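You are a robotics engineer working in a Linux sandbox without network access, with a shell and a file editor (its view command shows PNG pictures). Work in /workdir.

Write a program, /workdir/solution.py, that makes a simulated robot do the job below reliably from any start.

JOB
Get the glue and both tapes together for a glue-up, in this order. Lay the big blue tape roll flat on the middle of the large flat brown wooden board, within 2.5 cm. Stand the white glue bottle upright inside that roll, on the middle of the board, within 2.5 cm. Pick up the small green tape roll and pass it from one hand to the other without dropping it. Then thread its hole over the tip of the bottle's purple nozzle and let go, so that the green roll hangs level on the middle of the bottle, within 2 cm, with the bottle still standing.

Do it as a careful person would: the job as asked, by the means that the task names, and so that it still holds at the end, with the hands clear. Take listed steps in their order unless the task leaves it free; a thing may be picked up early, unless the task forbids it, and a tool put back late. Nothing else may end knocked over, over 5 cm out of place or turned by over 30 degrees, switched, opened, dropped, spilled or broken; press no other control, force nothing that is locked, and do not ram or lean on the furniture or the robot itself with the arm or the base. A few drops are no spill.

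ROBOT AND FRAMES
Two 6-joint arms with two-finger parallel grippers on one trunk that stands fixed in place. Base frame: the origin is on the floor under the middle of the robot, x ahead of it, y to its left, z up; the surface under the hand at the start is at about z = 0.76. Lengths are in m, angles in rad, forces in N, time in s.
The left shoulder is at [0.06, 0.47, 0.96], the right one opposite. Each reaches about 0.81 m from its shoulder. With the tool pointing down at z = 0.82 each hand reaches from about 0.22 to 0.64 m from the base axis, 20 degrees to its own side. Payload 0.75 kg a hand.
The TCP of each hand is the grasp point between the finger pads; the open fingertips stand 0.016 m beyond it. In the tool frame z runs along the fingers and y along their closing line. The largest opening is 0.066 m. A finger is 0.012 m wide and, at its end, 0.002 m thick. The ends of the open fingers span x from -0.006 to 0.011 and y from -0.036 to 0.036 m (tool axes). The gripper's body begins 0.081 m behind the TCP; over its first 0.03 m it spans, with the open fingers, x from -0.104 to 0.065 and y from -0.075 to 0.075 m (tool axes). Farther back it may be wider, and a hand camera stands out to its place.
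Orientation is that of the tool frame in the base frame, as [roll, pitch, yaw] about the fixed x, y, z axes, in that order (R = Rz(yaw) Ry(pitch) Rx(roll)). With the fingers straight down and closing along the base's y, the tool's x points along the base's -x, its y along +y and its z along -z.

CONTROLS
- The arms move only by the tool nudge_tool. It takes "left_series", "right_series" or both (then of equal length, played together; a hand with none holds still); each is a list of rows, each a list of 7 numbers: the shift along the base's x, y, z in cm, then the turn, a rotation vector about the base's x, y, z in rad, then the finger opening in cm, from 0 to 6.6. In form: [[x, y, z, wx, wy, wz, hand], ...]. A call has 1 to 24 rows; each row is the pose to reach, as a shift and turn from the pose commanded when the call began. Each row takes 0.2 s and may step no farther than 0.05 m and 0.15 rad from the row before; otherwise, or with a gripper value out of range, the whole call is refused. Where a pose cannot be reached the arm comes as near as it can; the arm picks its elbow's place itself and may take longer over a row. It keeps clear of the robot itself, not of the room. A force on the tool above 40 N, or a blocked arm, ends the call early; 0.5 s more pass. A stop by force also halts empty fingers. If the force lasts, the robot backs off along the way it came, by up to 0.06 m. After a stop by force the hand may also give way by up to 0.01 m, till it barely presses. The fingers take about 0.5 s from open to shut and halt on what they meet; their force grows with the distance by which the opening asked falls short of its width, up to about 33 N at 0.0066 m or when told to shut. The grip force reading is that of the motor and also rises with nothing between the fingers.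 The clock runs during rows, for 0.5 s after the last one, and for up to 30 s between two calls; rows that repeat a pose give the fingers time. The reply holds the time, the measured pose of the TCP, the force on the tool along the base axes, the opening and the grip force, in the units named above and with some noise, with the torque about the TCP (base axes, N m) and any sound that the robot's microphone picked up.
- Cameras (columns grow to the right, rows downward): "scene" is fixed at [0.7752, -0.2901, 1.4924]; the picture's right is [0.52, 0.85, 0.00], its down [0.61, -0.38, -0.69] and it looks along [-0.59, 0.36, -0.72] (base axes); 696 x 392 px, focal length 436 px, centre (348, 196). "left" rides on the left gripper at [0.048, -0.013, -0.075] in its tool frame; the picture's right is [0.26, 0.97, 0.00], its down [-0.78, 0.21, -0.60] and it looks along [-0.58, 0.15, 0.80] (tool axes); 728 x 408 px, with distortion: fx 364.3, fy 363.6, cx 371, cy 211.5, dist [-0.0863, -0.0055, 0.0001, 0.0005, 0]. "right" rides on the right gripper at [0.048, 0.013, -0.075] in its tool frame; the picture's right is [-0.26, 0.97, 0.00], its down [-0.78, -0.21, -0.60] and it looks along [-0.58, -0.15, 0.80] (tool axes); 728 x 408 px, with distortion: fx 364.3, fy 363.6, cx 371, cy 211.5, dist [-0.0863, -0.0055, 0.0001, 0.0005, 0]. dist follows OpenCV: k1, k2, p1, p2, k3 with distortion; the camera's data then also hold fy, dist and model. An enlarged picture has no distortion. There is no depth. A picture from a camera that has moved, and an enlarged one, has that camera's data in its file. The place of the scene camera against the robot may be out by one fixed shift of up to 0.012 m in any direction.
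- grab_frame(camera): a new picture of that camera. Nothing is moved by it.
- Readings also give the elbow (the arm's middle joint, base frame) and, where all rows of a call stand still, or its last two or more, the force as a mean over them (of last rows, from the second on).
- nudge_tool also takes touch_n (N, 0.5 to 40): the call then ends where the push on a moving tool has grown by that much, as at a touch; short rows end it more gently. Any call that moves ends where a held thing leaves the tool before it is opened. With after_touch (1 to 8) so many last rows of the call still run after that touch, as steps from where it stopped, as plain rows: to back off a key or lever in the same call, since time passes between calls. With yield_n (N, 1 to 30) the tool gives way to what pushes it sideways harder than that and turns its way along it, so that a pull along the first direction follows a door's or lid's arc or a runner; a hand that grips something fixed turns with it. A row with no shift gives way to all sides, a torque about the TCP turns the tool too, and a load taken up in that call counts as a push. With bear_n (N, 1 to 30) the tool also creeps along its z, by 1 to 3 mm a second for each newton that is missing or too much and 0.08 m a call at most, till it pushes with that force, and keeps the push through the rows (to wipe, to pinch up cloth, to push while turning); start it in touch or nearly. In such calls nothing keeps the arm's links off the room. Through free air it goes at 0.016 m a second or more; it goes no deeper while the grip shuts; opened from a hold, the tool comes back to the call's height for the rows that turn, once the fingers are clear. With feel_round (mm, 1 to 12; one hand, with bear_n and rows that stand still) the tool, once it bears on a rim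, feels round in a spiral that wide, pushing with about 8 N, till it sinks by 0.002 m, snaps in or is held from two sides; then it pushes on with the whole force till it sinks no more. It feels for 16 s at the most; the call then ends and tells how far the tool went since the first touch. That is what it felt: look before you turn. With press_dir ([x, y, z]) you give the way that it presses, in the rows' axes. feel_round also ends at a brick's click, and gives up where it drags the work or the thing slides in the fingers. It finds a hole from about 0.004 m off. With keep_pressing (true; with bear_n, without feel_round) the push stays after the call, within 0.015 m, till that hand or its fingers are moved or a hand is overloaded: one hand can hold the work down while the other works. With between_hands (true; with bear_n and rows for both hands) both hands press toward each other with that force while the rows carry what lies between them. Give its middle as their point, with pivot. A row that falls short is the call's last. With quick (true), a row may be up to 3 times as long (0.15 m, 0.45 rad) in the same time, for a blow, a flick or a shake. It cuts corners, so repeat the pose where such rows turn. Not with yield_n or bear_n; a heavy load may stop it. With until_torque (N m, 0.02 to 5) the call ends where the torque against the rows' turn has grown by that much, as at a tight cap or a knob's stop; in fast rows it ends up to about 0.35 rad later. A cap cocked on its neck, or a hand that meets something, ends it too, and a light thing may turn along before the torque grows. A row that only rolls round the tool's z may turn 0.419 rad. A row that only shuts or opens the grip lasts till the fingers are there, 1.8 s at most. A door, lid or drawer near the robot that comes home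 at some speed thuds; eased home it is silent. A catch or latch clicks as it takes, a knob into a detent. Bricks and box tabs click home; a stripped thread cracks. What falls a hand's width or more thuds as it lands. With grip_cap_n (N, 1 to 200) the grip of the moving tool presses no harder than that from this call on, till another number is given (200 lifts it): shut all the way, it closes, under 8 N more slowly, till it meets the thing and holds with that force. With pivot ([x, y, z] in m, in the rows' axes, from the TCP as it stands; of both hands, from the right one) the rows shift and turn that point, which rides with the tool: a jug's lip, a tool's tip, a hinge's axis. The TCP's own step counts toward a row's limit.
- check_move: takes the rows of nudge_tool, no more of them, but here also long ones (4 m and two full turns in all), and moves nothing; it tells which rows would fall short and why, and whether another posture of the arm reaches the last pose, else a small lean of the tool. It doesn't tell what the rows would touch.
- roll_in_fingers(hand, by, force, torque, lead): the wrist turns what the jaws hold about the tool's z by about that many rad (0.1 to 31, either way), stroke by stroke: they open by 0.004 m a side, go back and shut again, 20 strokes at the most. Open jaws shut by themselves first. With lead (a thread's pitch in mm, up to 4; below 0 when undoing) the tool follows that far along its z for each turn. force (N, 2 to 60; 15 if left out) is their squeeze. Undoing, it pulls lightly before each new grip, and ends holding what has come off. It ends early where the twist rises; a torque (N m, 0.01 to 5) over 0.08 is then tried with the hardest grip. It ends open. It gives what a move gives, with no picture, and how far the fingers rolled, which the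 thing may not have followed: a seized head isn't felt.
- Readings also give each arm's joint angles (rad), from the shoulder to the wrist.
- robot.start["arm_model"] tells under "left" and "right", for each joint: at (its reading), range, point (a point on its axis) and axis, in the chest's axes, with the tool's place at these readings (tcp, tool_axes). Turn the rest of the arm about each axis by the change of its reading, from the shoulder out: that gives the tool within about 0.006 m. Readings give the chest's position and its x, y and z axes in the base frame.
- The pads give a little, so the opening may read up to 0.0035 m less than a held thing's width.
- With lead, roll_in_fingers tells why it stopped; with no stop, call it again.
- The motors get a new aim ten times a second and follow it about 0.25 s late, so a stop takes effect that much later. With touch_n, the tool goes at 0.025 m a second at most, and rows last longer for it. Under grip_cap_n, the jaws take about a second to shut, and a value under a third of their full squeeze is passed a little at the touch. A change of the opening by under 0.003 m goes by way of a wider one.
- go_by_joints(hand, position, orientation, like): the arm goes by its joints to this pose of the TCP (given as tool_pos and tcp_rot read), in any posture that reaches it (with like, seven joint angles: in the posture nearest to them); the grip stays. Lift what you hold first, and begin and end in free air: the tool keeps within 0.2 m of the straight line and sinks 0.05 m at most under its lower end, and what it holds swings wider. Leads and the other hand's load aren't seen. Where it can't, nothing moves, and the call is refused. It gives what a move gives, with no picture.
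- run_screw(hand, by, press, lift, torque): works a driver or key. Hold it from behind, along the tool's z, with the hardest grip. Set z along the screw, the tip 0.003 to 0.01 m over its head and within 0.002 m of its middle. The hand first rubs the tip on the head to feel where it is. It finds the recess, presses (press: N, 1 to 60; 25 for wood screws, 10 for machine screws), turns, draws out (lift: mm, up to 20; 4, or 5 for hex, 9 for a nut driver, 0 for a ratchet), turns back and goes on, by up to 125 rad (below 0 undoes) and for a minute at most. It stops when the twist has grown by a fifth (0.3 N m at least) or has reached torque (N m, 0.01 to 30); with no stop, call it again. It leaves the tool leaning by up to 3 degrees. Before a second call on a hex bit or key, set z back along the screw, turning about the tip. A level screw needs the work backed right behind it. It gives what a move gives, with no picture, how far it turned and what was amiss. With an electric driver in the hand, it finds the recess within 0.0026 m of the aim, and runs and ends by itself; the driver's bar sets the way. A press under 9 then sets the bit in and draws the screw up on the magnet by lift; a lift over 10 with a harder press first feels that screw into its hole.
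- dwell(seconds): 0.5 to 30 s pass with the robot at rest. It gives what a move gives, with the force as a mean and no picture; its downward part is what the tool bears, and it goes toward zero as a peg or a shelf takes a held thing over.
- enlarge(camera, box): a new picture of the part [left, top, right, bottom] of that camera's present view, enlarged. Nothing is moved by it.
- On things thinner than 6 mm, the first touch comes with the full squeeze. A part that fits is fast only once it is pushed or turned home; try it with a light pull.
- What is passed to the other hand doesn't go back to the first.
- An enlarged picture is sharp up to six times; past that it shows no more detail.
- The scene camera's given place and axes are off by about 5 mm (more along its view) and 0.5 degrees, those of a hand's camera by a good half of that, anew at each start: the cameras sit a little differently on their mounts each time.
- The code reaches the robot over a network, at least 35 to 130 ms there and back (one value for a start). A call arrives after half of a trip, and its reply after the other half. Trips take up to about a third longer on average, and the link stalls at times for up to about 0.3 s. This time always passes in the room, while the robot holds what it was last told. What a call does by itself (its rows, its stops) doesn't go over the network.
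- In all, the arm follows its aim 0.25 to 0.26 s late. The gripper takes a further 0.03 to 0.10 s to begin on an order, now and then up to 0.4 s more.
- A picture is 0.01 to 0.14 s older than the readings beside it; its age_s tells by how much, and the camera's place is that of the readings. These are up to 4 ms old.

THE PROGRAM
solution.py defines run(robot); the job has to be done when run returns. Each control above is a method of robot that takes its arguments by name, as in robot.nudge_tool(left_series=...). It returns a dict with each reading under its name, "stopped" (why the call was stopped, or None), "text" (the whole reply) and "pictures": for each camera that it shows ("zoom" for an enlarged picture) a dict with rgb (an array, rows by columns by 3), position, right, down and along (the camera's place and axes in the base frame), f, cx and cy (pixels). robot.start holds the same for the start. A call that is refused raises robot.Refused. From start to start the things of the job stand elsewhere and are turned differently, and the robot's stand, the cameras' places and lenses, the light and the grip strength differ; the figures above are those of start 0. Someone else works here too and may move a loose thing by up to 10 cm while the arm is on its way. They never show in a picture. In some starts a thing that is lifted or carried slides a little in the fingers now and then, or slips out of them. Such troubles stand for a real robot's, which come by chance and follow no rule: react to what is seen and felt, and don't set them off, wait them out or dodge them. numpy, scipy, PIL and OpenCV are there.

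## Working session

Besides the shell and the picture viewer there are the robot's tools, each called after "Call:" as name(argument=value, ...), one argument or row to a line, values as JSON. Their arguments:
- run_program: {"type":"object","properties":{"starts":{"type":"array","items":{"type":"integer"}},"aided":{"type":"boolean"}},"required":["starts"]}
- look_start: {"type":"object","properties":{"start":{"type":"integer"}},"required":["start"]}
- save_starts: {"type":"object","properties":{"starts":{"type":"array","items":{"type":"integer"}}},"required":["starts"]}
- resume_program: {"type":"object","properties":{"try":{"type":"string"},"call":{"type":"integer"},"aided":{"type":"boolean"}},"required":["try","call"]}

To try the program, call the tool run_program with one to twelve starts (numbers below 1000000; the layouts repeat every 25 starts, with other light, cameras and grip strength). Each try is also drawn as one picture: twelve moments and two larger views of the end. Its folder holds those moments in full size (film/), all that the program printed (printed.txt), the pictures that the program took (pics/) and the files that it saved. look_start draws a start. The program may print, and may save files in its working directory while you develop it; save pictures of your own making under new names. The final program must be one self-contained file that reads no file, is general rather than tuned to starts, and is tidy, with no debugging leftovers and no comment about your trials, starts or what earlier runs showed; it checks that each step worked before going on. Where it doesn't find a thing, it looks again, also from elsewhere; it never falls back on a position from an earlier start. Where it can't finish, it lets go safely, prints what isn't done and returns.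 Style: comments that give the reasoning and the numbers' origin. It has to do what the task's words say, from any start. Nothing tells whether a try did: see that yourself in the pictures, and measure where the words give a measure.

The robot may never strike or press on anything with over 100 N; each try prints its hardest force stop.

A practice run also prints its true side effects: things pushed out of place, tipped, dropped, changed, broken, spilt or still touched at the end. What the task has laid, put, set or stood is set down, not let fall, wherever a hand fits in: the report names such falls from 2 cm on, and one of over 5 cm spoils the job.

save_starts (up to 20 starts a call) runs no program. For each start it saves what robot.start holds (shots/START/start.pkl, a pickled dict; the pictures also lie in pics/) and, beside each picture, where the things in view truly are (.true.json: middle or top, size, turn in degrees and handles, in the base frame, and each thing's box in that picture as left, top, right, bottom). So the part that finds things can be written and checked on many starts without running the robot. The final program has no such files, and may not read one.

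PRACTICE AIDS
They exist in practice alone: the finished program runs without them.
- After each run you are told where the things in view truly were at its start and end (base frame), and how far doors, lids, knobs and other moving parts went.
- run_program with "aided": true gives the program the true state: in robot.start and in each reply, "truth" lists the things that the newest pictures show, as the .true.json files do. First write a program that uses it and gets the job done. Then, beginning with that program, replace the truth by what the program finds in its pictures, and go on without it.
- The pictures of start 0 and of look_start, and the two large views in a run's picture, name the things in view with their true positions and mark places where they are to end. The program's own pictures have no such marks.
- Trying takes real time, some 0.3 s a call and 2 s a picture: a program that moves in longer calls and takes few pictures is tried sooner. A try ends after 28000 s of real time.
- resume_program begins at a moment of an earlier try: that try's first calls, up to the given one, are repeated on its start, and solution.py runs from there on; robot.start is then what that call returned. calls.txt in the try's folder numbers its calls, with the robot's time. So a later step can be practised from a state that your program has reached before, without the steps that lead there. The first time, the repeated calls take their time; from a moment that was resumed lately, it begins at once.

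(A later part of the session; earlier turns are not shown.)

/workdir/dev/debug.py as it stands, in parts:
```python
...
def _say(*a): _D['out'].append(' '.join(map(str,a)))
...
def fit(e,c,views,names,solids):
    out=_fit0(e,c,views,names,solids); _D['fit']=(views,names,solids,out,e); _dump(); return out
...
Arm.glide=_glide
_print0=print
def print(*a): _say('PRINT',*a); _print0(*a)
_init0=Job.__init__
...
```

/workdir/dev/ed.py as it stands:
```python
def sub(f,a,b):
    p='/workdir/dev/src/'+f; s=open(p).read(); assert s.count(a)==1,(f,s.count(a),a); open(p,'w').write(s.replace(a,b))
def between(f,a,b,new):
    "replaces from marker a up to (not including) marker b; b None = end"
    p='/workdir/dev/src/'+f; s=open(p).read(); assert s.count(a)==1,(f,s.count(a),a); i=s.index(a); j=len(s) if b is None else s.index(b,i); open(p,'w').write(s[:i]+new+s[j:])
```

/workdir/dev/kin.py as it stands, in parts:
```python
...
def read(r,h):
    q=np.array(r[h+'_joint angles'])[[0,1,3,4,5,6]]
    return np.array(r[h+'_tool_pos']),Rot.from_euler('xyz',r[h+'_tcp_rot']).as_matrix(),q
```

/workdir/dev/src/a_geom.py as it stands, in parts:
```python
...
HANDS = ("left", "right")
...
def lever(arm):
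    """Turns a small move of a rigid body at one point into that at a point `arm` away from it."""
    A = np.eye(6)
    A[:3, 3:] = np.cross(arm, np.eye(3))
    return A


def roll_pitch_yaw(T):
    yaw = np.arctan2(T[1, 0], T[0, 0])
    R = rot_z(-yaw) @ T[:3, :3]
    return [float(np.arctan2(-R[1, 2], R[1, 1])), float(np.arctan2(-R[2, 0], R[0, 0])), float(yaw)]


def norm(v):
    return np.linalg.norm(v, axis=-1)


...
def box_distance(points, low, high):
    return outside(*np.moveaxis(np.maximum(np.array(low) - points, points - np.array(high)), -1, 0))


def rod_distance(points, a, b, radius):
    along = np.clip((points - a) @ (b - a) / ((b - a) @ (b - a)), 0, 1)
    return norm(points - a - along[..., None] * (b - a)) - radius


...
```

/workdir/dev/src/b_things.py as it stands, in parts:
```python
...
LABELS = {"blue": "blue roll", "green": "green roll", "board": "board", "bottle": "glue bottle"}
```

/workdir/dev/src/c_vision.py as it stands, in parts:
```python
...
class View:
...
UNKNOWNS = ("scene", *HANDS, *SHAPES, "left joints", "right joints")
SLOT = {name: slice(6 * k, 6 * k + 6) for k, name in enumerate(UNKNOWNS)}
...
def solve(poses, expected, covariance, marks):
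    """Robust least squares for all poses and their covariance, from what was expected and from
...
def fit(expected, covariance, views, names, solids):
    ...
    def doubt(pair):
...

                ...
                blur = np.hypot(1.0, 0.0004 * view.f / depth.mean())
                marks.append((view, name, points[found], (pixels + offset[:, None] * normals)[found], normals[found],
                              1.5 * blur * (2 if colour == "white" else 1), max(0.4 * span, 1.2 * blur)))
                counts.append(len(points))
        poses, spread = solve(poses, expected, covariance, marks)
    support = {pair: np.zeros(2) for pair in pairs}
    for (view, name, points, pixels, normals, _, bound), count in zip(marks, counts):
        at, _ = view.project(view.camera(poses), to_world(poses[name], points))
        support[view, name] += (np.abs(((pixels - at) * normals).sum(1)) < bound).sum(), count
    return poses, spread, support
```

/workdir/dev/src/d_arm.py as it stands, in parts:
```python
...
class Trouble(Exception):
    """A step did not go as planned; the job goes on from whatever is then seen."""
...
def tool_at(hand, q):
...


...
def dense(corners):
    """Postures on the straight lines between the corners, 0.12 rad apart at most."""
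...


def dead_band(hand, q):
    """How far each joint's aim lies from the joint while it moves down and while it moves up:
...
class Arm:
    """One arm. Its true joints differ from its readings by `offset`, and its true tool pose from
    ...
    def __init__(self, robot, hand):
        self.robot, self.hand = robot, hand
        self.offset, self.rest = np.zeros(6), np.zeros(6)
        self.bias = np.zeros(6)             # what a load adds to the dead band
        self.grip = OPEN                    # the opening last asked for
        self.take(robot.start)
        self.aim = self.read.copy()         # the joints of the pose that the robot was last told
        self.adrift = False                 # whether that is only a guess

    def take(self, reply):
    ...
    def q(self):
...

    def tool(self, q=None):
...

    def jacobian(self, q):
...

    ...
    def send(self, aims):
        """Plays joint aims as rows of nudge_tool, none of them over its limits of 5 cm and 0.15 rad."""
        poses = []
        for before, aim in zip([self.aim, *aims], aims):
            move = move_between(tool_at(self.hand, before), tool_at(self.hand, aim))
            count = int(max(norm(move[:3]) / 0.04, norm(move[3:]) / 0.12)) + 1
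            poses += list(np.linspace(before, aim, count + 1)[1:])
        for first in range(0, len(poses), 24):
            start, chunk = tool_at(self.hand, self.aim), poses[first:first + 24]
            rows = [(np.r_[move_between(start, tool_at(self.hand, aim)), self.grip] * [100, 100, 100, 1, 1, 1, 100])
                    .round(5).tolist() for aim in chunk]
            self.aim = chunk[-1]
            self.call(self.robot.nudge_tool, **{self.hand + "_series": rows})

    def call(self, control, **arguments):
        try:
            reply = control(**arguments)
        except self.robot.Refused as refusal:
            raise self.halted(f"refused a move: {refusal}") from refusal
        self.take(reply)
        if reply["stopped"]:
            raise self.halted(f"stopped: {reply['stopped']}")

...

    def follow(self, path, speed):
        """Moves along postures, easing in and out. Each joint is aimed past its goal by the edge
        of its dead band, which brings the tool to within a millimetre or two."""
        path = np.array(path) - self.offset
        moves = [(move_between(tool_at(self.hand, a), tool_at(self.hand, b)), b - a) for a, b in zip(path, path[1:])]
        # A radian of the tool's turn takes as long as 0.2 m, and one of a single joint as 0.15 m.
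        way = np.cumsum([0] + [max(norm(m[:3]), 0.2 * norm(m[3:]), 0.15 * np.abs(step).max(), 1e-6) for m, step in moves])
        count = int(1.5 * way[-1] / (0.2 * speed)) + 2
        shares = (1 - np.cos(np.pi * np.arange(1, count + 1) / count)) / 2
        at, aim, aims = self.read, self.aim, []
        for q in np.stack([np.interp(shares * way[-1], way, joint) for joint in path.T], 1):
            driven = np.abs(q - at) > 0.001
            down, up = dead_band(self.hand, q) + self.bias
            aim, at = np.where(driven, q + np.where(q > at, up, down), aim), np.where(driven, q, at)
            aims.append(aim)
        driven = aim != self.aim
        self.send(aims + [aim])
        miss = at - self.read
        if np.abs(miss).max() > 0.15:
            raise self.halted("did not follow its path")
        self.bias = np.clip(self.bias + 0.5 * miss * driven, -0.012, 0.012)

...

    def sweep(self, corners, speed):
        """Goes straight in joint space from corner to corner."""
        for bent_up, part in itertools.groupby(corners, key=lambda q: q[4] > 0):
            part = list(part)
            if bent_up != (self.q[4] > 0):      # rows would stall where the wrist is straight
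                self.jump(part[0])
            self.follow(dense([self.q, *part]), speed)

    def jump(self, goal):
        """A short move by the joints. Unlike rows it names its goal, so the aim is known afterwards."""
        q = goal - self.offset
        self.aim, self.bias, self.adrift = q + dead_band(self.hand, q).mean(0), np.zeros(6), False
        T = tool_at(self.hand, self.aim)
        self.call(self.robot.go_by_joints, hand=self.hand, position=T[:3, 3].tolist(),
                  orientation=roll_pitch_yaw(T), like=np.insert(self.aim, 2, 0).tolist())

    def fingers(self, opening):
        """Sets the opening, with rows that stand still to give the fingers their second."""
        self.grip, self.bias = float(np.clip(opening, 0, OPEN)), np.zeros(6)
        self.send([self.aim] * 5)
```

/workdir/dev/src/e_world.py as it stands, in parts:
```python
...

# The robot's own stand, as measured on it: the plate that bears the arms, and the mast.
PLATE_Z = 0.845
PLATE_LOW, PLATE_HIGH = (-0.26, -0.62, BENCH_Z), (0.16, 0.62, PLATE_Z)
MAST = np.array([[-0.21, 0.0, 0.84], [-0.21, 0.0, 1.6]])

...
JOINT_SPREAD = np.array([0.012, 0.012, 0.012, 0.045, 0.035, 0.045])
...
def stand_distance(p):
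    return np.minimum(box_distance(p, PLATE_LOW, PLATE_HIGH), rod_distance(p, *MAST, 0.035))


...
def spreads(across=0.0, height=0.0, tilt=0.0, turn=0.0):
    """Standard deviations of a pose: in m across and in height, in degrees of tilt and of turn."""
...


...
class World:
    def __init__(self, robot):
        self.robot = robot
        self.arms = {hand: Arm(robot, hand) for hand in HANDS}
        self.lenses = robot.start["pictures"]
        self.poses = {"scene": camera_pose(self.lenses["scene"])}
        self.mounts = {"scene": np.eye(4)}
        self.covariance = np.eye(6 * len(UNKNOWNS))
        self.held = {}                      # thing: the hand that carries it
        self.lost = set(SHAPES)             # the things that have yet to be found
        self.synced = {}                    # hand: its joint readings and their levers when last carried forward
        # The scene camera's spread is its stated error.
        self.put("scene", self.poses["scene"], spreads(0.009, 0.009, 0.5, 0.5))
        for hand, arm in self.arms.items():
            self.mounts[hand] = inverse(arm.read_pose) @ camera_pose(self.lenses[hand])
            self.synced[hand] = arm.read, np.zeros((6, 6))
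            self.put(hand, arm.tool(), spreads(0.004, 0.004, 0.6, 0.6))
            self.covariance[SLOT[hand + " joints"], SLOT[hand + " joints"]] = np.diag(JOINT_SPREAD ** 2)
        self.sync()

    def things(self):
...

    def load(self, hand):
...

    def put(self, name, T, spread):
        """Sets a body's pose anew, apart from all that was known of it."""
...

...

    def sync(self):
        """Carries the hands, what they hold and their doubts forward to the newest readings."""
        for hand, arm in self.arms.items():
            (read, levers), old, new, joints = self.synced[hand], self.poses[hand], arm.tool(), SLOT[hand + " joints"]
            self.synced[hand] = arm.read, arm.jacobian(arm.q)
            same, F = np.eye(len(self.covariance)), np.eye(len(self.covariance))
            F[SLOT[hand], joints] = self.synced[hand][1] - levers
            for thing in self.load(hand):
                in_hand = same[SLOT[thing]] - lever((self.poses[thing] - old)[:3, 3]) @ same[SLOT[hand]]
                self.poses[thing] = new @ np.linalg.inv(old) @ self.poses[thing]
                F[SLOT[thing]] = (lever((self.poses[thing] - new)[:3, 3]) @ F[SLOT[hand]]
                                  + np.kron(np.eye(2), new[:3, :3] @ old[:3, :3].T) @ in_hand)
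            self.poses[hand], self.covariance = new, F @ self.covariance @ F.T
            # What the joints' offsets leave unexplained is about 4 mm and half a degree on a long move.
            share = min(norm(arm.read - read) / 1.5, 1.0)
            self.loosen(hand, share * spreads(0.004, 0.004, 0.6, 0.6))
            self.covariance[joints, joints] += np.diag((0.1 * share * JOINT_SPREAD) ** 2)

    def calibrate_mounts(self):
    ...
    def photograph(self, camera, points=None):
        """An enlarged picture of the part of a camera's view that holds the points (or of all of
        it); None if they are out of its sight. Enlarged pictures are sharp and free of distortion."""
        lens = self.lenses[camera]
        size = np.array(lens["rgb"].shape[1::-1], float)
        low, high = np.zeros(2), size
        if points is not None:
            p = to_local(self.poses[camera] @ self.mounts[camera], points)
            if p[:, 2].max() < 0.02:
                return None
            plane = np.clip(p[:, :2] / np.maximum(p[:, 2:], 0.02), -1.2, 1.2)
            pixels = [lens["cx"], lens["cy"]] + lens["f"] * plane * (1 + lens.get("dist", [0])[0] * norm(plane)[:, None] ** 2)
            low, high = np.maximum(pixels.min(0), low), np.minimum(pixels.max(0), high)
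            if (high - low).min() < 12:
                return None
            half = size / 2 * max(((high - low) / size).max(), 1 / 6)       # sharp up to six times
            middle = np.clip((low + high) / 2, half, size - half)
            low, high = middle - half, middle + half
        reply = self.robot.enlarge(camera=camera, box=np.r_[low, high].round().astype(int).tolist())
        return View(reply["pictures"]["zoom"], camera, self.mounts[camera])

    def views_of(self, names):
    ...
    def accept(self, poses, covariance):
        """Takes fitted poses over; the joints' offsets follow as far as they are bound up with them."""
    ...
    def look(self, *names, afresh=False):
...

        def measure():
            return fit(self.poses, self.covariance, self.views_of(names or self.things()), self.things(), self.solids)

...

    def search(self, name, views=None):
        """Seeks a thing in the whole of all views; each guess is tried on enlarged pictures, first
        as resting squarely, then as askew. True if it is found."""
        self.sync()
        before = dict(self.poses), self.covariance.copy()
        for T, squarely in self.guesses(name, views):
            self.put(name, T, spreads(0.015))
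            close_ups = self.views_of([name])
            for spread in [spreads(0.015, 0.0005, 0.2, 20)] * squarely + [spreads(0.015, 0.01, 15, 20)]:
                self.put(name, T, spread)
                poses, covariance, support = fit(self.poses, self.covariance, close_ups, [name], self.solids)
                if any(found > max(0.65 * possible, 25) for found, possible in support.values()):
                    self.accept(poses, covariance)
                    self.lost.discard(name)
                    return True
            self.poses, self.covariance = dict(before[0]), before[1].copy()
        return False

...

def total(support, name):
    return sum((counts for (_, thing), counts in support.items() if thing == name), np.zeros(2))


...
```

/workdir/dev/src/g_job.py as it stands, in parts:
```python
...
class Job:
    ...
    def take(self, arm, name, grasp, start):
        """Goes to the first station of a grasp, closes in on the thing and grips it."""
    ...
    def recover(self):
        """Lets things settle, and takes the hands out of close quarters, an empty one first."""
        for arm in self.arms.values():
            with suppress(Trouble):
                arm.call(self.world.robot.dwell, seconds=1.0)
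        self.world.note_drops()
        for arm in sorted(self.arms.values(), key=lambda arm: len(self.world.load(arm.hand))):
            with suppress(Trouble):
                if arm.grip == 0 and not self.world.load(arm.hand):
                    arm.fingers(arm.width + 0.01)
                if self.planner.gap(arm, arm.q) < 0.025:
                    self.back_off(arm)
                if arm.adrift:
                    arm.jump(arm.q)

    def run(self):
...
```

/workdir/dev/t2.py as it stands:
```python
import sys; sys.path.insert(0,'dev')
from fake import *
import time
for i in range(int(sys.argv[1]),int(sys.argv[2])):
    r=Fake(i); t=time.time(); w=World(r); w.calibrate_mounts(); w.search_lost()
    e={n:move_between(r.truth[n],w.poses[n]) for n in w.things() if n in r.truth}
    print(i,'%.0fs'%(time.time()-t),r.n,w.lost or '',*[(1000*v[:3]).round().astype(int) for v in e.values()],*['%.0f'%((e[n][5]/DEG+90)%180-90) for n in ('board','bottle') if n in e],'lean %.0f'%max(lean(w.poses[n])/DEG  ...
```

Call:
run_program(
  starts=[2,7,1,4],
  aided=true,
)

```text
start 2: the program ran to its end; ended at 239 s after 235 calls; force stops 0; side effects: insulating tape is still touched; picture: runs/016_start2/film.png
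truly, at the start (base frame, m): masking tape middle [0.479, 0.542, 0.772], turned 46.0 degrees; walnut offcut middle [0.696, 0.639, 0.77], turned -112.0 degrees; glue bottle middle [0.45, 0.668, 0.847], turned 121.0 degrees; insulating tape middle [0.73, 0.313, 0.769], turned -1.0 degrees
truly, at the end (base frame, m): masking tape middle [0.698, 0.639, 0.792], turned -29.0 degrees; walnut offcut middle [0.697, 0.639, 0.77], turned -112.0 degrees; glue bottle middle [0.698, 0.637, 0.867], turned 105.0 degrees; insulating tape middle [0.048, 0.006, 0.842], turned 168.0 degrees
truly, parts that move: tools drawer slides from 0 (shut) to 400 (open) mm: 0 at the start, 0 to 0 on the way, 0 at the end; meter dial turns from 0 (shut) to 110 (open) degrees: 0 at the start, 0 to 0 on the way, 0 at the end
Trying again: the arms cannot bring the green roll to the bottle
Trying again: the arms cannot bring the green roll to the bottle
Trying again: the arms cannot bring the green roll to the bottle
Trying again: the arms cannot bring the green roll to the bottle
Trying again: the arms cannot bring the green roll to the bottle
Trying again: the arms cannot bring the green roll to the bottle
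Trying again: the arms cannot bring the green roll to the bottle
Trying again: the arms cannot bring the green roll to the bottle
Trying again: the arms cannot bring the green roll to the bottle
Trying again: the arms cannot bring the green roll to the bottle
Trying again: the arms cannot bring the green roll to the bottle
Not done: the green roll does not hang level on the bottle.
looks 52 calls 235 real 287

start 7: the program ran to its end; ended at 242 s after 249 calls; force stops 0; side effects: insulating tape is still touched; picture: runs/016_start7/film.png
truly, at the start (base frame, m): masking tape middle [0.019, -0.722, 0.772], turned -104.0 degrees; walnut offcut middle [0.003, -0.972, 0.77], turned -29.0 degrees; glue bottle middle [0.253, -0.839, 0.847], turned -99.0 degrees; insulating tape middle [-0.222, -0.694, 0.769], turned -21.0 degrees
truly, at the end (base frame, m): masking tape middle [0.002, -0.972, 0.792], turned -103.0 degrees; walnut offcut middle [0.003, -0.972, 0.77], turned -29.0 degrees; glue bottle middle [0.002, -0.973, 0.867], turned -150.0 degrees; insulating tape middle [0.06, 0.003, 0.842], turned 161.0 degrees
truly, parts that move: tools drawer slides from 0 (shut) to 400 (open) mm: 0 at the start, 0 to 0 on the way, 0 at the end; meter dial turns from 0 (shut) to 110 (open) degrees: 0 at the start, 0 to 0 on the way, 0 at the end
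Trying again: something has moved
Trying again: the arms cannot bring the green roll to the bottle
Trying again: the arms cannot bring the green roll to the bottle
Trying again: the arms cannot bring the green roll to the bottle
Trying again: the arms cannot bring the green roll to the bottle
Trying again: the arms cannot bring the green roll to the bottle
Trying again: the arms cannot bring the green roll to the bottle
Trying again: the arms cannot bring the green roll to the bottle
Trying again: the arms cannot bring the green roll to the bottle
Trying again: the arms cannot bring the green roll to the bottle
Trying again: the arms cannot bring the green roll to the bottle
Not done: the green roll does not hang level on the bottle.
looks 54 calls 249 real 283

start 1: the program ran to its end; ended at 496 s after 609 calls; force stops 0; side effects: none; picture: runs/016_start1/film.png
truly, at the start (base frame, m): masking tape middle [0.291, -0.036, 0.772], turned -114.0 degrees; walnut offcut middle [0.542, -0.026, 0.77], turned 83.0 degrees; glue bottle middle [0.437, 0.079, 0.847], turned -8.0 degrees; insulating tape middle [0.324, -0.263, 0.769], turned 5.0 degrees; polishing cloth middle [0.516, -0.27, 0.768], its own corners [[0.455, -0.14, 0.761], [0.534, -0.291, 0.761], [0.558, -0.399, 0.761], [0.654, -0.259, 0.761]], 70% lying open; guitar end jack plug middle [0.65, -0.23, 0.767], turned 179.0 degrees; bench brush middle [0.518, 0.269, 0.783], turned -90.0 degrees
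truly, at the end (base frame, m): masking tape middle [0.54, -0.021, 0.792], turned 174.0 degrees; walnut offcut middle [0.542, -0.026, 0.77], turned 83.0 degrees; glue bottle middle [0.537, -0.022, 0.867], turned 3.0 degrees; insulating tape middle [0.324, -0.263, 0.769], turned 5.0 degrees; polishing cloth middle [0.516, -0.27, 0.768], its own corners [[0.455, -0.14, 0.761], [0.534, -0.291, 0.761], [0.558, -0.399, 0.761], [0.654, -0.259, 0.761]], 70% lying open; guitar neck middle [0.539, -0.507, 0.787], turned -90.0 degrees; guitar end jack plug middle [0.65, -0.23, 0.767], turned 179.0 degrees; amp end jack plug middle [0.72, -0.23, 0.767], turned 178.0 degrees
truly, parts that move: meter dial turns from 0 (shut) to 110 (open) degrees: 0 at the start, 0 to 0 on the way, 0 at the end
Trying again: the right hand does not get to its place
Trying again: the right hand does not get to its place
Trying again: the right hand does not get to its place
Trying again: the right hand does not get to its place
Trying again: the right hand does not get to its place
Trying again: the right hand does not get to its place
Trying again: the right hand does not get to its place
Trying again: the right hand does not get to its place
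Trying again: the right hand does not get to its place
Trying again: the right hand does not get to its place
Trying again: the right hand does not get to its place
Trying again: the right hand does not get to its place
Not done: the green roll does not hang level on the bottle.
looks 138 calls 609 real 663

start 4: the program ran to its end; ended at 511 s after 674 calls; force stops 0; side effects: none; picture: runs/016_start4/film.png
truly, at the start (base frame, m): masking tape middle [0.254, -0.081, 0.772], turned -180.0 degrees; walnut offcut middle [0.484, -0.036, 0.77], turned 175.0 degrees; glue bottle middle [0.447, 0.123, 0.847], turned -88.0 degrees; insulating tape middle [0.339, -0.217, 0.769], turned -34.0 degrees; polishing cloth middle [0.516, -0.27, 0.768], its own corners [[0.456, -0.14, 0.761], [0.534, -0.291, 0.761], [0.559, -0.399, 0.761], [0.654, -0.259, 0.761]], 70% lying open; bench brush middle [0.518, 0.269, 0.783], turned -90.0 degrees; pencil middle [0.595, 0.255, 0.764], turned -81.0 degrees; guitar end jack plug middle [0.65, -0.229, 0.767], turned 179.0 degrees
truly, at the end (base frame, m): masking tape middle [0.483, -0.035, 0.792], turned -104.0 degrees; walnut offcut middle [0.484, -0.036, 0.77], turned 175.0 degrees; glue bottle middle [0.48, -0.035, 0.867], turned -101.0 degrees; insulating tape middle [0.339, -0.217, 0.769], turned -34.0 degrees; polishing cloth middle [0.516, -0.27, 0.768], its own corners [[0.456, -0.14, 0.761], [0.534, -0.291, 0.761], [0.559, -0.399, 0.761], [0.654, -0.259, 0.761]], 70% lying open; guitar end jack plug middle [0.65, -0.229, 0.767], turned 179.0 degrees; bench brush middle [0.518, 0.269, 0.783], turned -90.0 degrees; guitar neck middle [0.539, -0.507, 0.787], turned -90.0 degrees; amp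 end jack plug middle [0.72, -0.23, 0.767], turned 178.0 degrees; pencil middle [0.595, 0.255, 0.764], turned -81.0 degrees; red test probe middle [0.675, -0.005, 0.765], turned -90.0 degrees; maple test block middle [0.61, 0.4, 0.795], turned -78.0 degrees
truly, parts that move: meter dial turns from 0 (shut) to 110 (open) degrees: 0 at the start, 0 to 0 on the way, 0 at the end
Trying again: the right hand does not get to its place
Trying again: the right hand does not get to its place
Trying again: the right hand does not get to its place
Trying again: the right hand does not get to its place
Trying again: the right hand does not get to its place
Trying again: the right hand does not get to its place
Trying again: the right hand does not get to its place
Trying again: the right hand does not get to its place
Trying again: the right hand does not get to its place
Trying again: the right hand does not get to its place
Trying again: the right hand does not get to its place
Trying again: the right hand does not get to its place
Not done: the green roll does not hang level on the bottle.
looks 152 calls 674 real 720
```

```bash
cd /workdir; grep -n "take right green" -A9 runs/016_start1/trace.txt | head -24 | cut -c1-230; echo; grep -n "take right green" -A7 runs/016_start4/trace.txt | head -9 | cut -c1-230; echo; cat runs/016_start7/trace.txt | head -78 | cut -c1-230
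```

```text
92:take right green tilt 0 q[0.76, 0.1, 2.08, -0.03, 0.97, 0.03] c208
93-  look 50 c213 t181 s.gre=245/247 l.gre=226/228 r.gre=276/280 | gre[-0.3  0.6  0.7] lean 0.2/0 | l[-1.8  1.   0.2 -0.4 -0.2 -0.1] r[-0.1  0.7 -2.6 -0.2  0.  -0. ] | 
94-   glide miss [-1.5 -0.9  5.6 10.7 -1.2  1.5]
95-  look 51 c217 t185 s.gre=245/247 l.gre=188/190 r.gre=242/247 | gre[-0.3  0.7  0.7] lean 0.2/0 |  | 
96-   glide miss [-0.9  0.9  5.7 14.6 -6.6 11.6]
97-  look 52 c221 t187 s.gre=245/247 l.gre=188/190 r.gre=245/250 | gre[-0.3  0.7  0.8] lean 0.2/0 |  | 
98-   glide miss [ 1.2  2.6  6.5 16.  -8.9  7.7]
99-  look 53 c225 t189 s.gre=246/247 l.gre=188/191 r.gre=253/256 | gre[-0.3  0.8  0.8] lean 0.2/0 |  | 
100-   glide miss [ 0.3  3.1  6.2 17.7 -4.6 11.8]
101-  look 54 c229 t191 s.gre=246/247 l.gre=188/191 r.gre=249/252 | gre[-0.2  1.   0.8] lean 0.2/0 |  | 
--
113:take right green tilt 0 q[0.75, 0.1, 2.08, -0.02, 0.97, -0.01] c253
114-  look 60 c258 t216 s.gre=245/247 l.gre=226/228 r.gre=276/280 | gre[-0.2  1.   0.9] lean 0.2/0 |  | 
115-   glide miss [ 0.5 -0.1  7.7 21.2 -5.2 -0.5]
116-  look 61 c262 t220 s.gre=246/247 l.gre=191/192 r.gre=253/256 | gre[-0.2  1.   0.9] lean 0.2/0 |  | 
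117-   glide miss [-0.2  0.4  7.1 17.7 -1.9  2.8]
118-  look 62 c266 t222 s.gre=247/247 l.gre=190/192 r.gre=250/256 | gre[-0.3  1.1  0.9] lean 0.2/0 |  | 
119-   glide miss [ 1.5  2.7  7.1 23.2 -8.7  5.7]
120-  look 63 c270 t224 s.gre=246/247 l.gre=190/191 r.gre=252/257 | gre[-0.2  1.2  0.9] lean 0.2/0 |  | 
121-   glide miss [  1.3   3.5   7.   24.5 -10.9   8.5]
122-  look 64 c274 t226 s.gre=246/247 l.gre=191/192 r.gre=252/257 | gre[-0.3  1.2  0.9] lean 0.2/0 |  | 
--
126:take right green tilt 0 q[0.75, 0.09, 2.08, -0.02, 0.97, -0.04] c281
127-  look 66 c285 t238 s.gre=245/247 l.gre=226/228 r.gre=276/280 | gre[-0.2  1.   0.8] lean 0.3/0 |  | 

68:take right green tilt 0 q[0.65, 0.24, 1.9, 0.01, 1.01, 0.0] c157
69-  look 38 c161 t138 s.gre=248/254 l.gre=232/252 r.gre=243/243 | gre[-0.6  0.6  1.1] lean 0.3/0 | l[ 1.2 -1.7  1.  -0.2 -0.5  0.2] r[ 3.7  1.7 -2.4  0.   0.1 -0. ] | 
70-   glide miss [-2.5 -1.3  3.4  6.8 -1.3  1.2]
71-  look 39 c165 t142 s.gre=164/169 l.gre=241/243 r.gre=234/236 | gre[-0.5  0.7  1.2] lean 0.3/0 |  | 
72-   glide miss [-1.9  0.5  4.   7.6 -4.1 11. ]
73-  look 40 c169 t144 s.gre=154/159 l.gre=240/242 r.gre=236/240 | gre[-0.5  0.6  1.2] lean 0.3/0 |  | 
74-   glide miss [ 0.4  0.7  4.4 10.8 -4.   7.6]
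75-  look 41 c173 t146 s.gre=153/157 l.gre=239/241 r.gre=238/241 | gre[-0.5  0.6  1.2] lean 0.3/0 |  | 
--

search board c5
search blue c6
search bottle c7
search green c9
watch left c10
take right blue tilt 0 q[-1.56, -0.17, 2.37, 0.0, 0.94, -0.04] c12
search board c17
  look 7 c26 t20 s.blu=278/280 r.blu=237/240 | blu[-1.3  0.   0.8] lean 0.1/0 | l[ 5.   0.8 -2.1  0.5 -0.9  1.2] r[ 0.3  0.3  0.4 -0.  -0.1 -0.4] | 
   glide miss [  0.4   0.9   2.7 -12.7  -2.4   3. ]
search blue c30
search board c36
  look 11 c45 t26 s.blu=277/280 l.blu=0/46 r.blu=186/186 | blu[-0.1  0.3  0.8] lean 0.1/0 | l[ 3.3  0.1 -1.3  0.1 -2.1 -0.2] r[-0.6 -0.5  0.9  0.3 -0.2  0.1] | 
PRINT Trying again: something has moved
  look 12 c51 t36 s.blu=124/148 s.gre=81/89 s.boa=123/130 s.bot=79/90 l.blu=0/27 l.boa=4/80 l.bot=0/73 r.blu=160/163 r.gre=88/88 r.boa=112/122 | blu[ 0.3 -1.   0.6] lean 0.1/0 |  | 
watch left c51
take right blue tilt 0 q[-1.61, 0.13, 2.01, -0.0, 0.99, 0.02] c52
  look 13 c56 t41 s.blu=276/280 l.blu=0/40 r.blu=233/236 | blu[-0.4  0.4  0.9] lean 0.1/0 |  | 
  look 14 c60 t44 s.blu=242/245 l.blu=0/42 r.blu=232/235 | blu[-0.4  0.4  0.9] lean 0.2/0 | r[-0.1  0.1  0.1 -0.  -0.1  0.2] | 
   glide miss [ -0.5   0.1   4.4 -11.9   1.5   0. ]
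  look 15 c65 t49 s.blu=225/233 l.blu=0/23 r.blu=219/220 | blu[-0.5  0.4  0.9] lean 0.2/0 |  | 
   glide miss [  0.4  -0.8   3.1 -13.7  -3.1   0.8]
  look 16 c69 t51 s.blu=225/234 l.blu=0/27 r.blu=218/220 | blu[-0.6  0.4  1. ] lean 0.2/0 |  | 
  look 17 c73 t52 s.blu=223/232 l.blu=0/25 r.blu=219/220 | blu[-0.6  0.4  1. ] lean 0.2/0 |  | 
   glide miss [ -0.3   0.8   3.5 -12.4  -1.9   0.1]
  look 18 c78 t57 s.blu=236/239 l.blu=3/219 r.blu=163/170 | blu[-1.5 -0.   0.6] lean 0.9/1 | l[-1.4 -0.3  0.2 -0.2  0.8  0.2] | grip[46. -2. 22.] w15.4
set_down right blue c78
  look 19 c81 t57 s.blu=105/128 s.gre=69/89 s.boa=125/130 s.bot=49/49 l.blu=3/134 l.boa=0/34 l.bot=0/69 r.blu=162/168 r.boa=8/8 | blu[-1.2 -0.8  0.4] lean 0.9/1 |  | grip[46. -2. 22.] w15.4
  look 20 c85 t62 s.blu=220/223 s.boa=105/112 l.blu=2/203 l.boa=4/83 r.blu=163/169 r.boa=38/40 | blu[-0.2 -0.3  0.9] lean 0.4/0 | r[ 1.   0.8  0.6 -0.  -0.2 -0.1] | grip[46. -1. 22.] w15.4
  look 21 c89 t64 s.blu=220/223 s.boa=103/110 l.blu=2/202 l.boa=4/82 r.blu=163/169 r.boa=42/44 | blu[0.1 0.3 1.2] lean 0.2/0 |  | grip[46. -1. 22.] w15.4
  look 22 c93 t67 s.blu=222/225 s.boa=93/99 l.blu=2/206 l.boa=0/45 r.blu=159/165 r.boa=24/25 | blu[ 0.2 -0.1  1.2] lean 0.2/0 | l[-0.1  0.1  0.  -0.   0.2 -0.2] | grip[46. -1. 22.] w15.4
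   glide miss [-0.6 -0.3  2.4  0.6 -0.8 -0.2]
  look 23 c97 t70 s.blu=222/223 s.boa=88/97 l.blu=2/205 l.boa=1/43 r.blu=163/169 r.boa=20/24 | blu[ 0.6 -0.2  0.4] lean 0.0/0 |  | grip[46. -1. 22.] w15.4
let_go right blue q[-1.59, 0.71, 1.37, -0.01, 1.06, -0.05] c97
  look 24 c102 t76 s.blu=261/261 s.boa=99/107 l.blu=2/239 l.boa=2/44 r.blu=211/214 r.boa=62/67 | blu[ 0.5 -0.2  1.4] lean 0.2/0 |  | 
  look 25 c105 t76 s.blu=156/162 s.gre=74/89 s.boa=86/99 s.bot=61/72 l.blu=2/136 l.boa=1/39 l.bot=0/69 r.blu=212/215 r.boa=62/67 | blu[ 1.1 -1.6  1. ] lean 0.2/0 |  | 
watch left c105
take right bottle tilt 60 q[-1.8, -0.06, 2.37, -1.87, -1.09, 0.95] c106
  look 26 c113 t90 s.bot=142/176 l.bot=0/121 r.bot=200/209 | bot[-0.8  1.6  0.7] lean 0.2/0 | r[ 0.3 -4.  -0.6 -1.1  0.5 -0.6] | 
  look 27 c117 t94 s.bot=110/131 l.bot=0/101 r.bot=152/187 | bot[-1.1  1.5  0.8] lean 0.3/0 |  | 
  look 28 c121 t97 s.bot=83/103 l.bot=0/68 r.bot=129/160 | bot[-1.3  1.4  0.8] lean 0.4/0 |  | 
   glide miss [-1.6  1.8 -4.4 10.2 11.   2. ]
  look 29 c126 t102 s.bot=88/112 l.bot=7/93 r.bot=118/145 | bot[-1.7  1.5 -0.2] lean 1.3/1 | l[-0.   1.4 -1.   0.1  0.3  0.4] | grip[  1.   3. 144.] w29.1
set_down right bottle c126
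  look 30 c129 t102 s.blu=147/150 s.gre=64/82 s.boa=80/91 s.bot=46/57 l.blu=0/122 l.boa=1/35 l.bot=9/52 r.bot=107/131 | blu[ 1.9 -1.5  1.7] lean 0.2/0 |  | grip[  1.   3. 144.] w29.1
  look 31 c133 t108 s.blu=196/197 s.bot=83/85 l.blu=2/218 l.bot=7/94 r.bot=101/129 | bot[-0.9  0.2 -0.1] lean 0.2/0 | l[ 0.3  1.7  0.5 -0.1  0.3 -0.3] | grip[  1.   2. 144.] w29.1
  look 32 c137 t111 s.blu=197/197 s.bot=83/85 l.blu=3/218 l.bot=7/94 r.bot=100/128 | bot[-1.6  0.2 -0.3] lean 0.3/0 |  | grip[  1.   2. 144.] w29.1
  look 33 c141 t113 s.blu=199/200 s.bot=86/87 l.blu=2/167 l.bot=2/125 r.bot=102/130 | bot[-1.1  0.7  0.4] lean 0.2/0 |  | grip[  1.   2. 144.] w29.1
  look 34 c145 t116 s.blu=206/206 s.bot=70/72 l.blu=7/167 l.bot=2/60 r.bot=102/128 | bot[-0.9  0.7  0.2] lean 0.2/0 | l[-0.1 -0.2 -0.4  0.2  0.  -0.3] | grip[  1.   2. 144.] w29.1
   glide miss [ -0.6  -1.2   3.8 -10.6  -1.9   2.1]
  look 35 c149 t119 s.blu=207/208 s.bot=65/66 l.blu=6/167 l.bot=3/57 r.bot=102/131 | bot[-0.6  0.1 -0.4] lean 0.3/1 |  | grip[  1.   2. 144.] w29.1
let_go right bottle q[-1.88, 0.26, 2.08, -1.28, -0.52, 0.91] c149
  look 36 c154 t126 s.blu=207/208 s.bot=105/107 l.blu=7/168 l.bot=0/130 r.bot=133/144 | bot[-0.1  0.9  0.2] lean 0.2/0 |  | 
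  look 37 c157 t126 s.blu=189/190 s.gre=128/131 s.boa=84/96 s.bot=86/87 l.blu=4/104 l.boa=0/42 l.bot=0/84 r.bot=116/124 | blu[ 0.1 -0.9 -0.2] lean 0.1/0 |  | 
watch left c157
take right green tilt 0 q[-2.4, 0.19, 1.96, -0.01, 0.99, 0.1] c158
  look 38 c165 t140 s.gre=240/242 r.gre=279/280 | gre[-2.3 -1.6  1.6] lean 0.0/0 |  | 
  look 39 c169 t143 s.gre=128/129 r.gre=243/245 | gre[-2.3 -1.7  1.7] lean 0.0/0 |  | 
  look 40 c174 t147 s.gre=78/82 r.gre=195/204 | gre[-2.3 -1.7  1.7] lean 0.0/0 |  | 
  look 41 c179 t152 s.gre=95/101 l.gre=0/6 r.gre=150/165 | gre[-2.1 -1.4  0.7] lean 0.2/0 |  | grip[  8. -22.  21.] w13.8
watch left c179
park right green c180
  look 42 c188 t178 s.gre=135/136 l.gre=11/130 r.gre=165/165 | gre[-8.4 -2.1 -0.9] lean 0.7/1 | l[ 1.6 -0.5  1.7 -0.1 -0.2  0.2] r[-2.3 -0.2 -0.6 -0.2  0.3  0.1] | grip[  8. -22.  21.] w13.7
  look 43 c192 t181 s.gre=137/137 l.gre=8/125 r.gre=165/165 | gre[-8.  -2.  -0.8] lean 0.3/0 | l[-0.1  0.3  0.4 -0.3  0.3 -0.2] | grip[  9. -22.  21.] w13.7
   glide miss [-2.5 -1.4 -2.8  0.7  2.5  4. ]
  look 44 c196 t183 s.gre=134/134 l.gre=6/117 r.gre=165/165 | gre[-7.9 -1.8 -0.9] lean 0.2/0 | l[-0.3  1.   1.  -0.4  0.5 -0.3] | grip[  9. -22.  21.] w13.7
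let_go right green q[1.61, 0.58, 1.38, 0.0, 1.18, 0.83] c197
  look 45 c202 t191 s.blu=101/114 s.gre=23/33 s.boa=68/77 s.bot=45/48 l.blu=0/14 l.gre=7/95 l.boa=0/14 l.bot=0/2 r.gre=235/236 | blu[-0.2 -0.9 -0. ] lean 0.1/0 | l[ 0.4  0.2 -0.  -0.2  0.4 -0.2] | 
PRINT Trying again: the arms cannot bring the green roll to the bottle
  look 46 c207 t196 s.blu=98/114 s.gre=25/33 s.boa=71/79 s.bot=46/48 l.blu=0/14 l.gre=10/93 l.boa=0/8 l.bot=0/2 r.gre=235/236 | blu[-0.1 -0.8 -0. ] lean 0.1/0 |  | 
PRINT Trying again: the arms cannot bring the green roll to the bottle
  look 47 c212 t202 s.blu=92/114 s.gre=26/33 s.boa=70/79 s.bot=46/48 l.blu=0/14 l.gre=9/92 l.boa=0/8 l.bot=0/2 r.gre=235/236 | blu[-0.1 -0.8 -0.1] lean 0.1/0 |  | 
PRINT Trying again: the arms cannot bring the green roll to the bottle
  look 48 c217 t207 s.blu=102/115 s.gre=24/32 s.boa=67/79 s.bot=45/49 l.blu=0/13 l.gre=9/92 l.boa=0/9 l.bot=0/1 r.gre=235/236 | blu[-0.4 -1.1 -0.1] lean 0.1/0 |  | 
PRINT Trying again: the arms cannot bring the green roll to the bottle
  look 49 c222 t212 s.blu=101/115 s.gre=25/32 s.boa=69/79 s.bot=45/49 l.blu=0/13 l.gre=9/93 l.boa=0/8 l.bot=0/1 r.gre=235/236 | blu[-0.3 -1.  -0.1] lean 0.1/0 |  | 
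PRINT Trying again: the arms cannot bring the green roll to the bottle
  look 50 c227 t217 s.blu=105/115 s.gre=26/32 s.boa=67/79 s.bot=45/49 l.blu=0/14 l.gre=9/93 l.boa=0/7 l.bot=0/1 r.gre=235/236 | blu[-0.3 -1.  -0.1] lean 0.1/0 |  | 
PRINT Trying again: the arms cannot bring the green roll to the bottle
```

```bash
cd /workdir && python3 -c "
import cv2,numpy as np
ims=[cv2.imread('runs/016_start7/look%03d.jpg'%n) for n in (5,8,20,42)]
cv2.imwrite('dev/t.png',cv2.resize(np.vstack(ims),None,fx=.7,fy=.7,interpolation=cv2.INTER_AREA))"
```

```text
(no output)
```

View /workdir/dev/t.png

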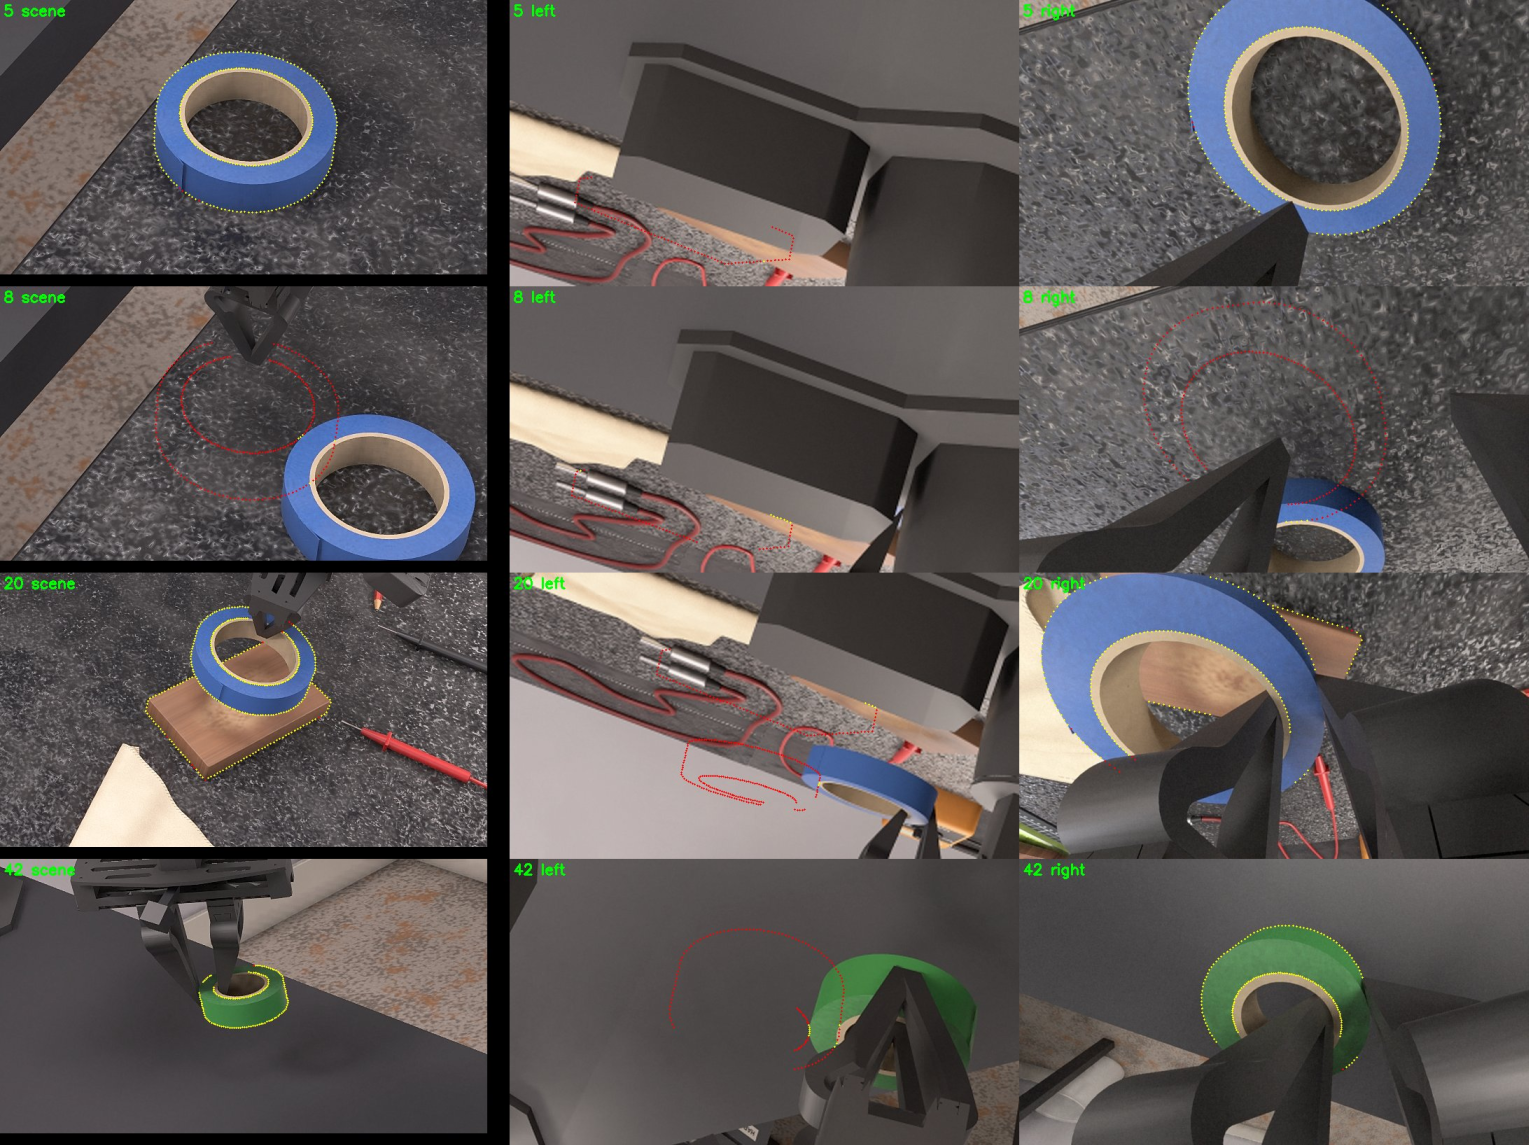

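```bash
cd /workdir && python3 - <<'E'
import sys; sys.path.insert(0,'dev')
from ed import *
sub('c_vision.py','''.sum(), count
    return poses, spread, support''','''.sum(), count
    # Where most of an outline is not found, the rest is chance or the edge of something in front.
    marks = [mark for mark in marks if support[mark[:2]][0] > 0.45 * support[mark[:2]][1]]
    return *solve(poses, expected, covariance, marks), support''')
sub('e_world.py','PLATE_Z = 0.845','PLATE_Z = 0.8325')
sub('e_world.py','the plate that bears the arms, and the mast.','the plate that bears the arms, their feet and the mast.')
sub('e_world.py','''MAST = np''','''FOOT_LOW, FOOT_HIGH = (-0.15, 0.39, PLATE_Z), (0.13, 0.55, 0.92)        # of the left arm
MAST = np''')
sub('e_world.py','''    return np.minimum(box_distance(p, PLATE_LOW, PLATE_HIGH), rod_distance(p, *MAST, 0.035))''','''    mirrored = np.c_[p[:, 0], np.abs(p[:, 1]), p[:, 2]]
    return np.min([box_distance(p, PLATE_LOW, PLATE_HIGH), box_distance(mirrored, FOOT_LOW, FOOT_HIGH),
                   rod_distance(p, *MAST, 0.035)], 0)''')
sub('e_world.py','''            self.synced[hand] = arm.read, np.zeros((6, 6))
            self.put(hand, arm.tool(), spreads(0.004, 0.004, 0.6, 0.6))
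            self.covariance[SLOT[hand + " joints"], SLOT[hand + " joints"]] = np.diag(JOINT_SPREAD ** 2)
        self.sync()
''','''            self.synced[hand] = arm.read, arm.jacobian(arm.q)
            self.put(hand, arm.tool(), spreads(0.004, 0.004, 0.6, 0.6))
            self.loosen_joints(hand, 1.0)
''')
sub('e_world.py','''        self.covariance = np.eye(6 * len(UNKNOWNS))
''','''        self.covariance = 1e-8 * np.eye(6 * len(UNKNOWNS))
''')
sub('e_world.py','''    def sync(self):''','''    def loosen_joints(self, hand, share):
        """Allows for an arm's joints lying further off their readings, by a share of what is usual."""
        G = np.zeros((len(self.covariance), 6))
        G[SLOT[hand + " joints"]] = np.eye(6)
        for body in [hand] + self.load(hand):
            G[SLOT[body]] = lever((self.poses[body] - self.poses[hand])[:3, 3]) @ self.synced[hand][1]
        self.covariance = self.covariance + G * (share * JOINT_SPREAD) ** 2 @ G.T

    def sync(self):''')
sub('e_world.py','''            self.covariance[joints, joints] += np.diag((0.1 * share * JOINT_SPREAD) ** 2)
''','''            self.loosen_joints(hand, 0.15 * share)
''')
sub('e_world.py','''            (read, levers), old, new, joints = self.synced[hand], self.poses[hand], arm.tool(), SLOT[hand + " joints"]
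''','''            (read, levers), old, new = self.synced[hand], self.poses[hand], arm.tool()
''')
sub('e_world.py','F[SLOT[hand], joints]','F[SLOT[hand], SLOT[hand + " joints"]]')
between('e_world.py','''        def measure():''','''    def search(self''','''        views = self.views_of(names or self.things())
        poses, covariance, support = fit(self.poses, self.covariance, views, self.things(), self.solids)
        gone = [name for name in self.things() if missing(support, name, name in names)]
        for name in gone:
            if not self.search(name) and name in names:
                self.lost |= {name} - set(self.held)
                raise Trouble(f"the {LABELS[name]} is not where it was")
        if gone:
            views = self.views_of(names or self.things())
            poses, covariance, support = fit(self.poses, self.covariance, views, self.things(), self.solids)
        # If one view misses a thing that another shows clearly, a hand may be elsewhere than thought.
        for hand in HANDS:
            if any(possible > max(40, 2.2 * found) and clear(support, name) and hand in (view.carrier, self.held.get(name))
                   for (view, name), (found, possible) in support.items()):
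                before = self.covariance
                self.loosen_joints(hand, 1.5)
                second = fit(self.poses, self.covariance, views, self.things(), self.solids)
                if sum(second[2].values())[0] > sum(support.values())[0] + 40:
                    poses, covariance, support = second
                else:
                    self.covariance = before
        self.accept(poses, covariance)

''')
between('e_world.py','''def total(''',None,'''def clear(support, name):
    """Whether some view shows a thing beyond doubt."""
    return any(thing == name and found > max(0.65 * possible, 25) for (_, thing), (found, possible) in support.items())


def missing(support, name, needed):
    """Whether the views that should show a thing do not. One that is needed must be in some view."""
    found, possible = sum((counts for (_, thing), counts in support.items() if thing == name), np.zeros(2))
    return not clear(support, name) and (found < max(0.45 * possible, 8) if needed else possible > max(40, 3 * found))
''')
sub('e_world.py','''if any(found > max(0.65 * possible, 25) for found, possible in support.values()):''','''if clear(support, name):''')
sub('e_world.py','''            if p[:, 2].max() < 0.02:
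                return None''','''            if p[:, 2].max() < 0.02 or (camera in HANDS and norm(p).min() > 0.8):
                return None''')
sub('e_world.py','''None if they are out of its sight. Enlarged''','''None if they are out of its sight, or too far from a hand. Enlarged''')
# arm: aims
sub('d_arm.py','''            self.aim = chunk[-1]
            self.call(self.robot.nudge_tool, **''','''            self.call(self.robot.nudge_tool, chunk[-1], **''')
between('d_arm.py','''    def call(self, control''','''    def follow(''','''    def call(self, control, aim, **arguments):
        try:
            reply = control(**arguments)
        except self.robot.Refused as refusal:
            raise Trouble(f"the {self.hand} arm refused a move: {refusal}") from refusal
        self.aim = aim
        self.take(reply)
        if reply["stopped"]:
            raise self.halted(f"stopped: {reply['stopped']}")

    def halted(self, why):
        """After a move that ended early, the aim is about where the arm has got to."""
        self.aim = self.read + dead_band(self.hand, self.read).mean(0)
        return Trouble(f"the {self.hand} arm {why}")

''')
sub('d_arm.py','''        self.adrift = False                 # whether that is only a guess
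''','')
between('d_arm.py','''    def sweep(''','''    def fingers(''','''    def sweep(self, corners, speed):
        """Goes straight in joint space from corner to corner."""
        with suppress(Trouble):
            self.jump(self.aim)                 # rows only add to the robot's aim; this sets it anew
        for bent_up, part in itertools.groupby(corners, key=lambda q: q[4] > 0):
            part = list(part)
            if bent_up != (self.q[4] > 0):      # rows would stall where the wrist is straight
                self.jump(part[0] - self.offset)
            self.follow(dense([self.q, *part]), speed)

    def jump(self, aim):
        T = tool_at(self.hand, aim)
        self.call(self.robot.go_by_joints, aim, hand=self.hand, position=T[:3, 3].tolist(),
                  orientation=roll_pitch_yaw(T), like=np.insert(aim, 2, 0).tolist())

''')
sub('g_job.py','''                if arm.adrift:
                    arm.jump(arm.q)
''','')
sub('g_job.py','dwell, seconds','dwell, arm.aim, seconds')
s=open('dev/debug.py').read()
s=s.replace("_print0=print\n",'''_jump0=Arm.jump
def _jump(self,aim):
    a=self.read.copy(); same=aim is self.aim
    try: _jump0(self,aim)
    except Trouble as e: _say('   JUMP FAIL',e); raise
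    if same and np.abs(self.read-a).max()>0.003: _say('   anchor',self.hand,(1000*(self.read-a)).round(0),'bias',(1000*self.bias).round(0))
Arm.jump=_jump
_lj0=World.loosen_joints
def _lj(self,hand,share):
    if share>1: _say('   doubt',hand)
    _lj0(self,hand,share)
World.loosen_joints=_lj
_print0=print
''')
open('dev/debug.py','w').write(s)
E
python3 dev/build.py debug; python3 dev/t2.py 5 8
```

```text
1721 lines
5 2s 14  [3 0 0] [3 1 0] [1 0 0] [ 4 -1  0] -0 -1 lean 0
6 2s 17  [8 1 0] [7 2 0] [6 0 0] [7 0 0] -0 -2 lean 0
7 3s 10  [-1 -4  0] [ 1 -3  0] [-1 -3  0] [ 0 -3  0] 1 24 lean 0
```

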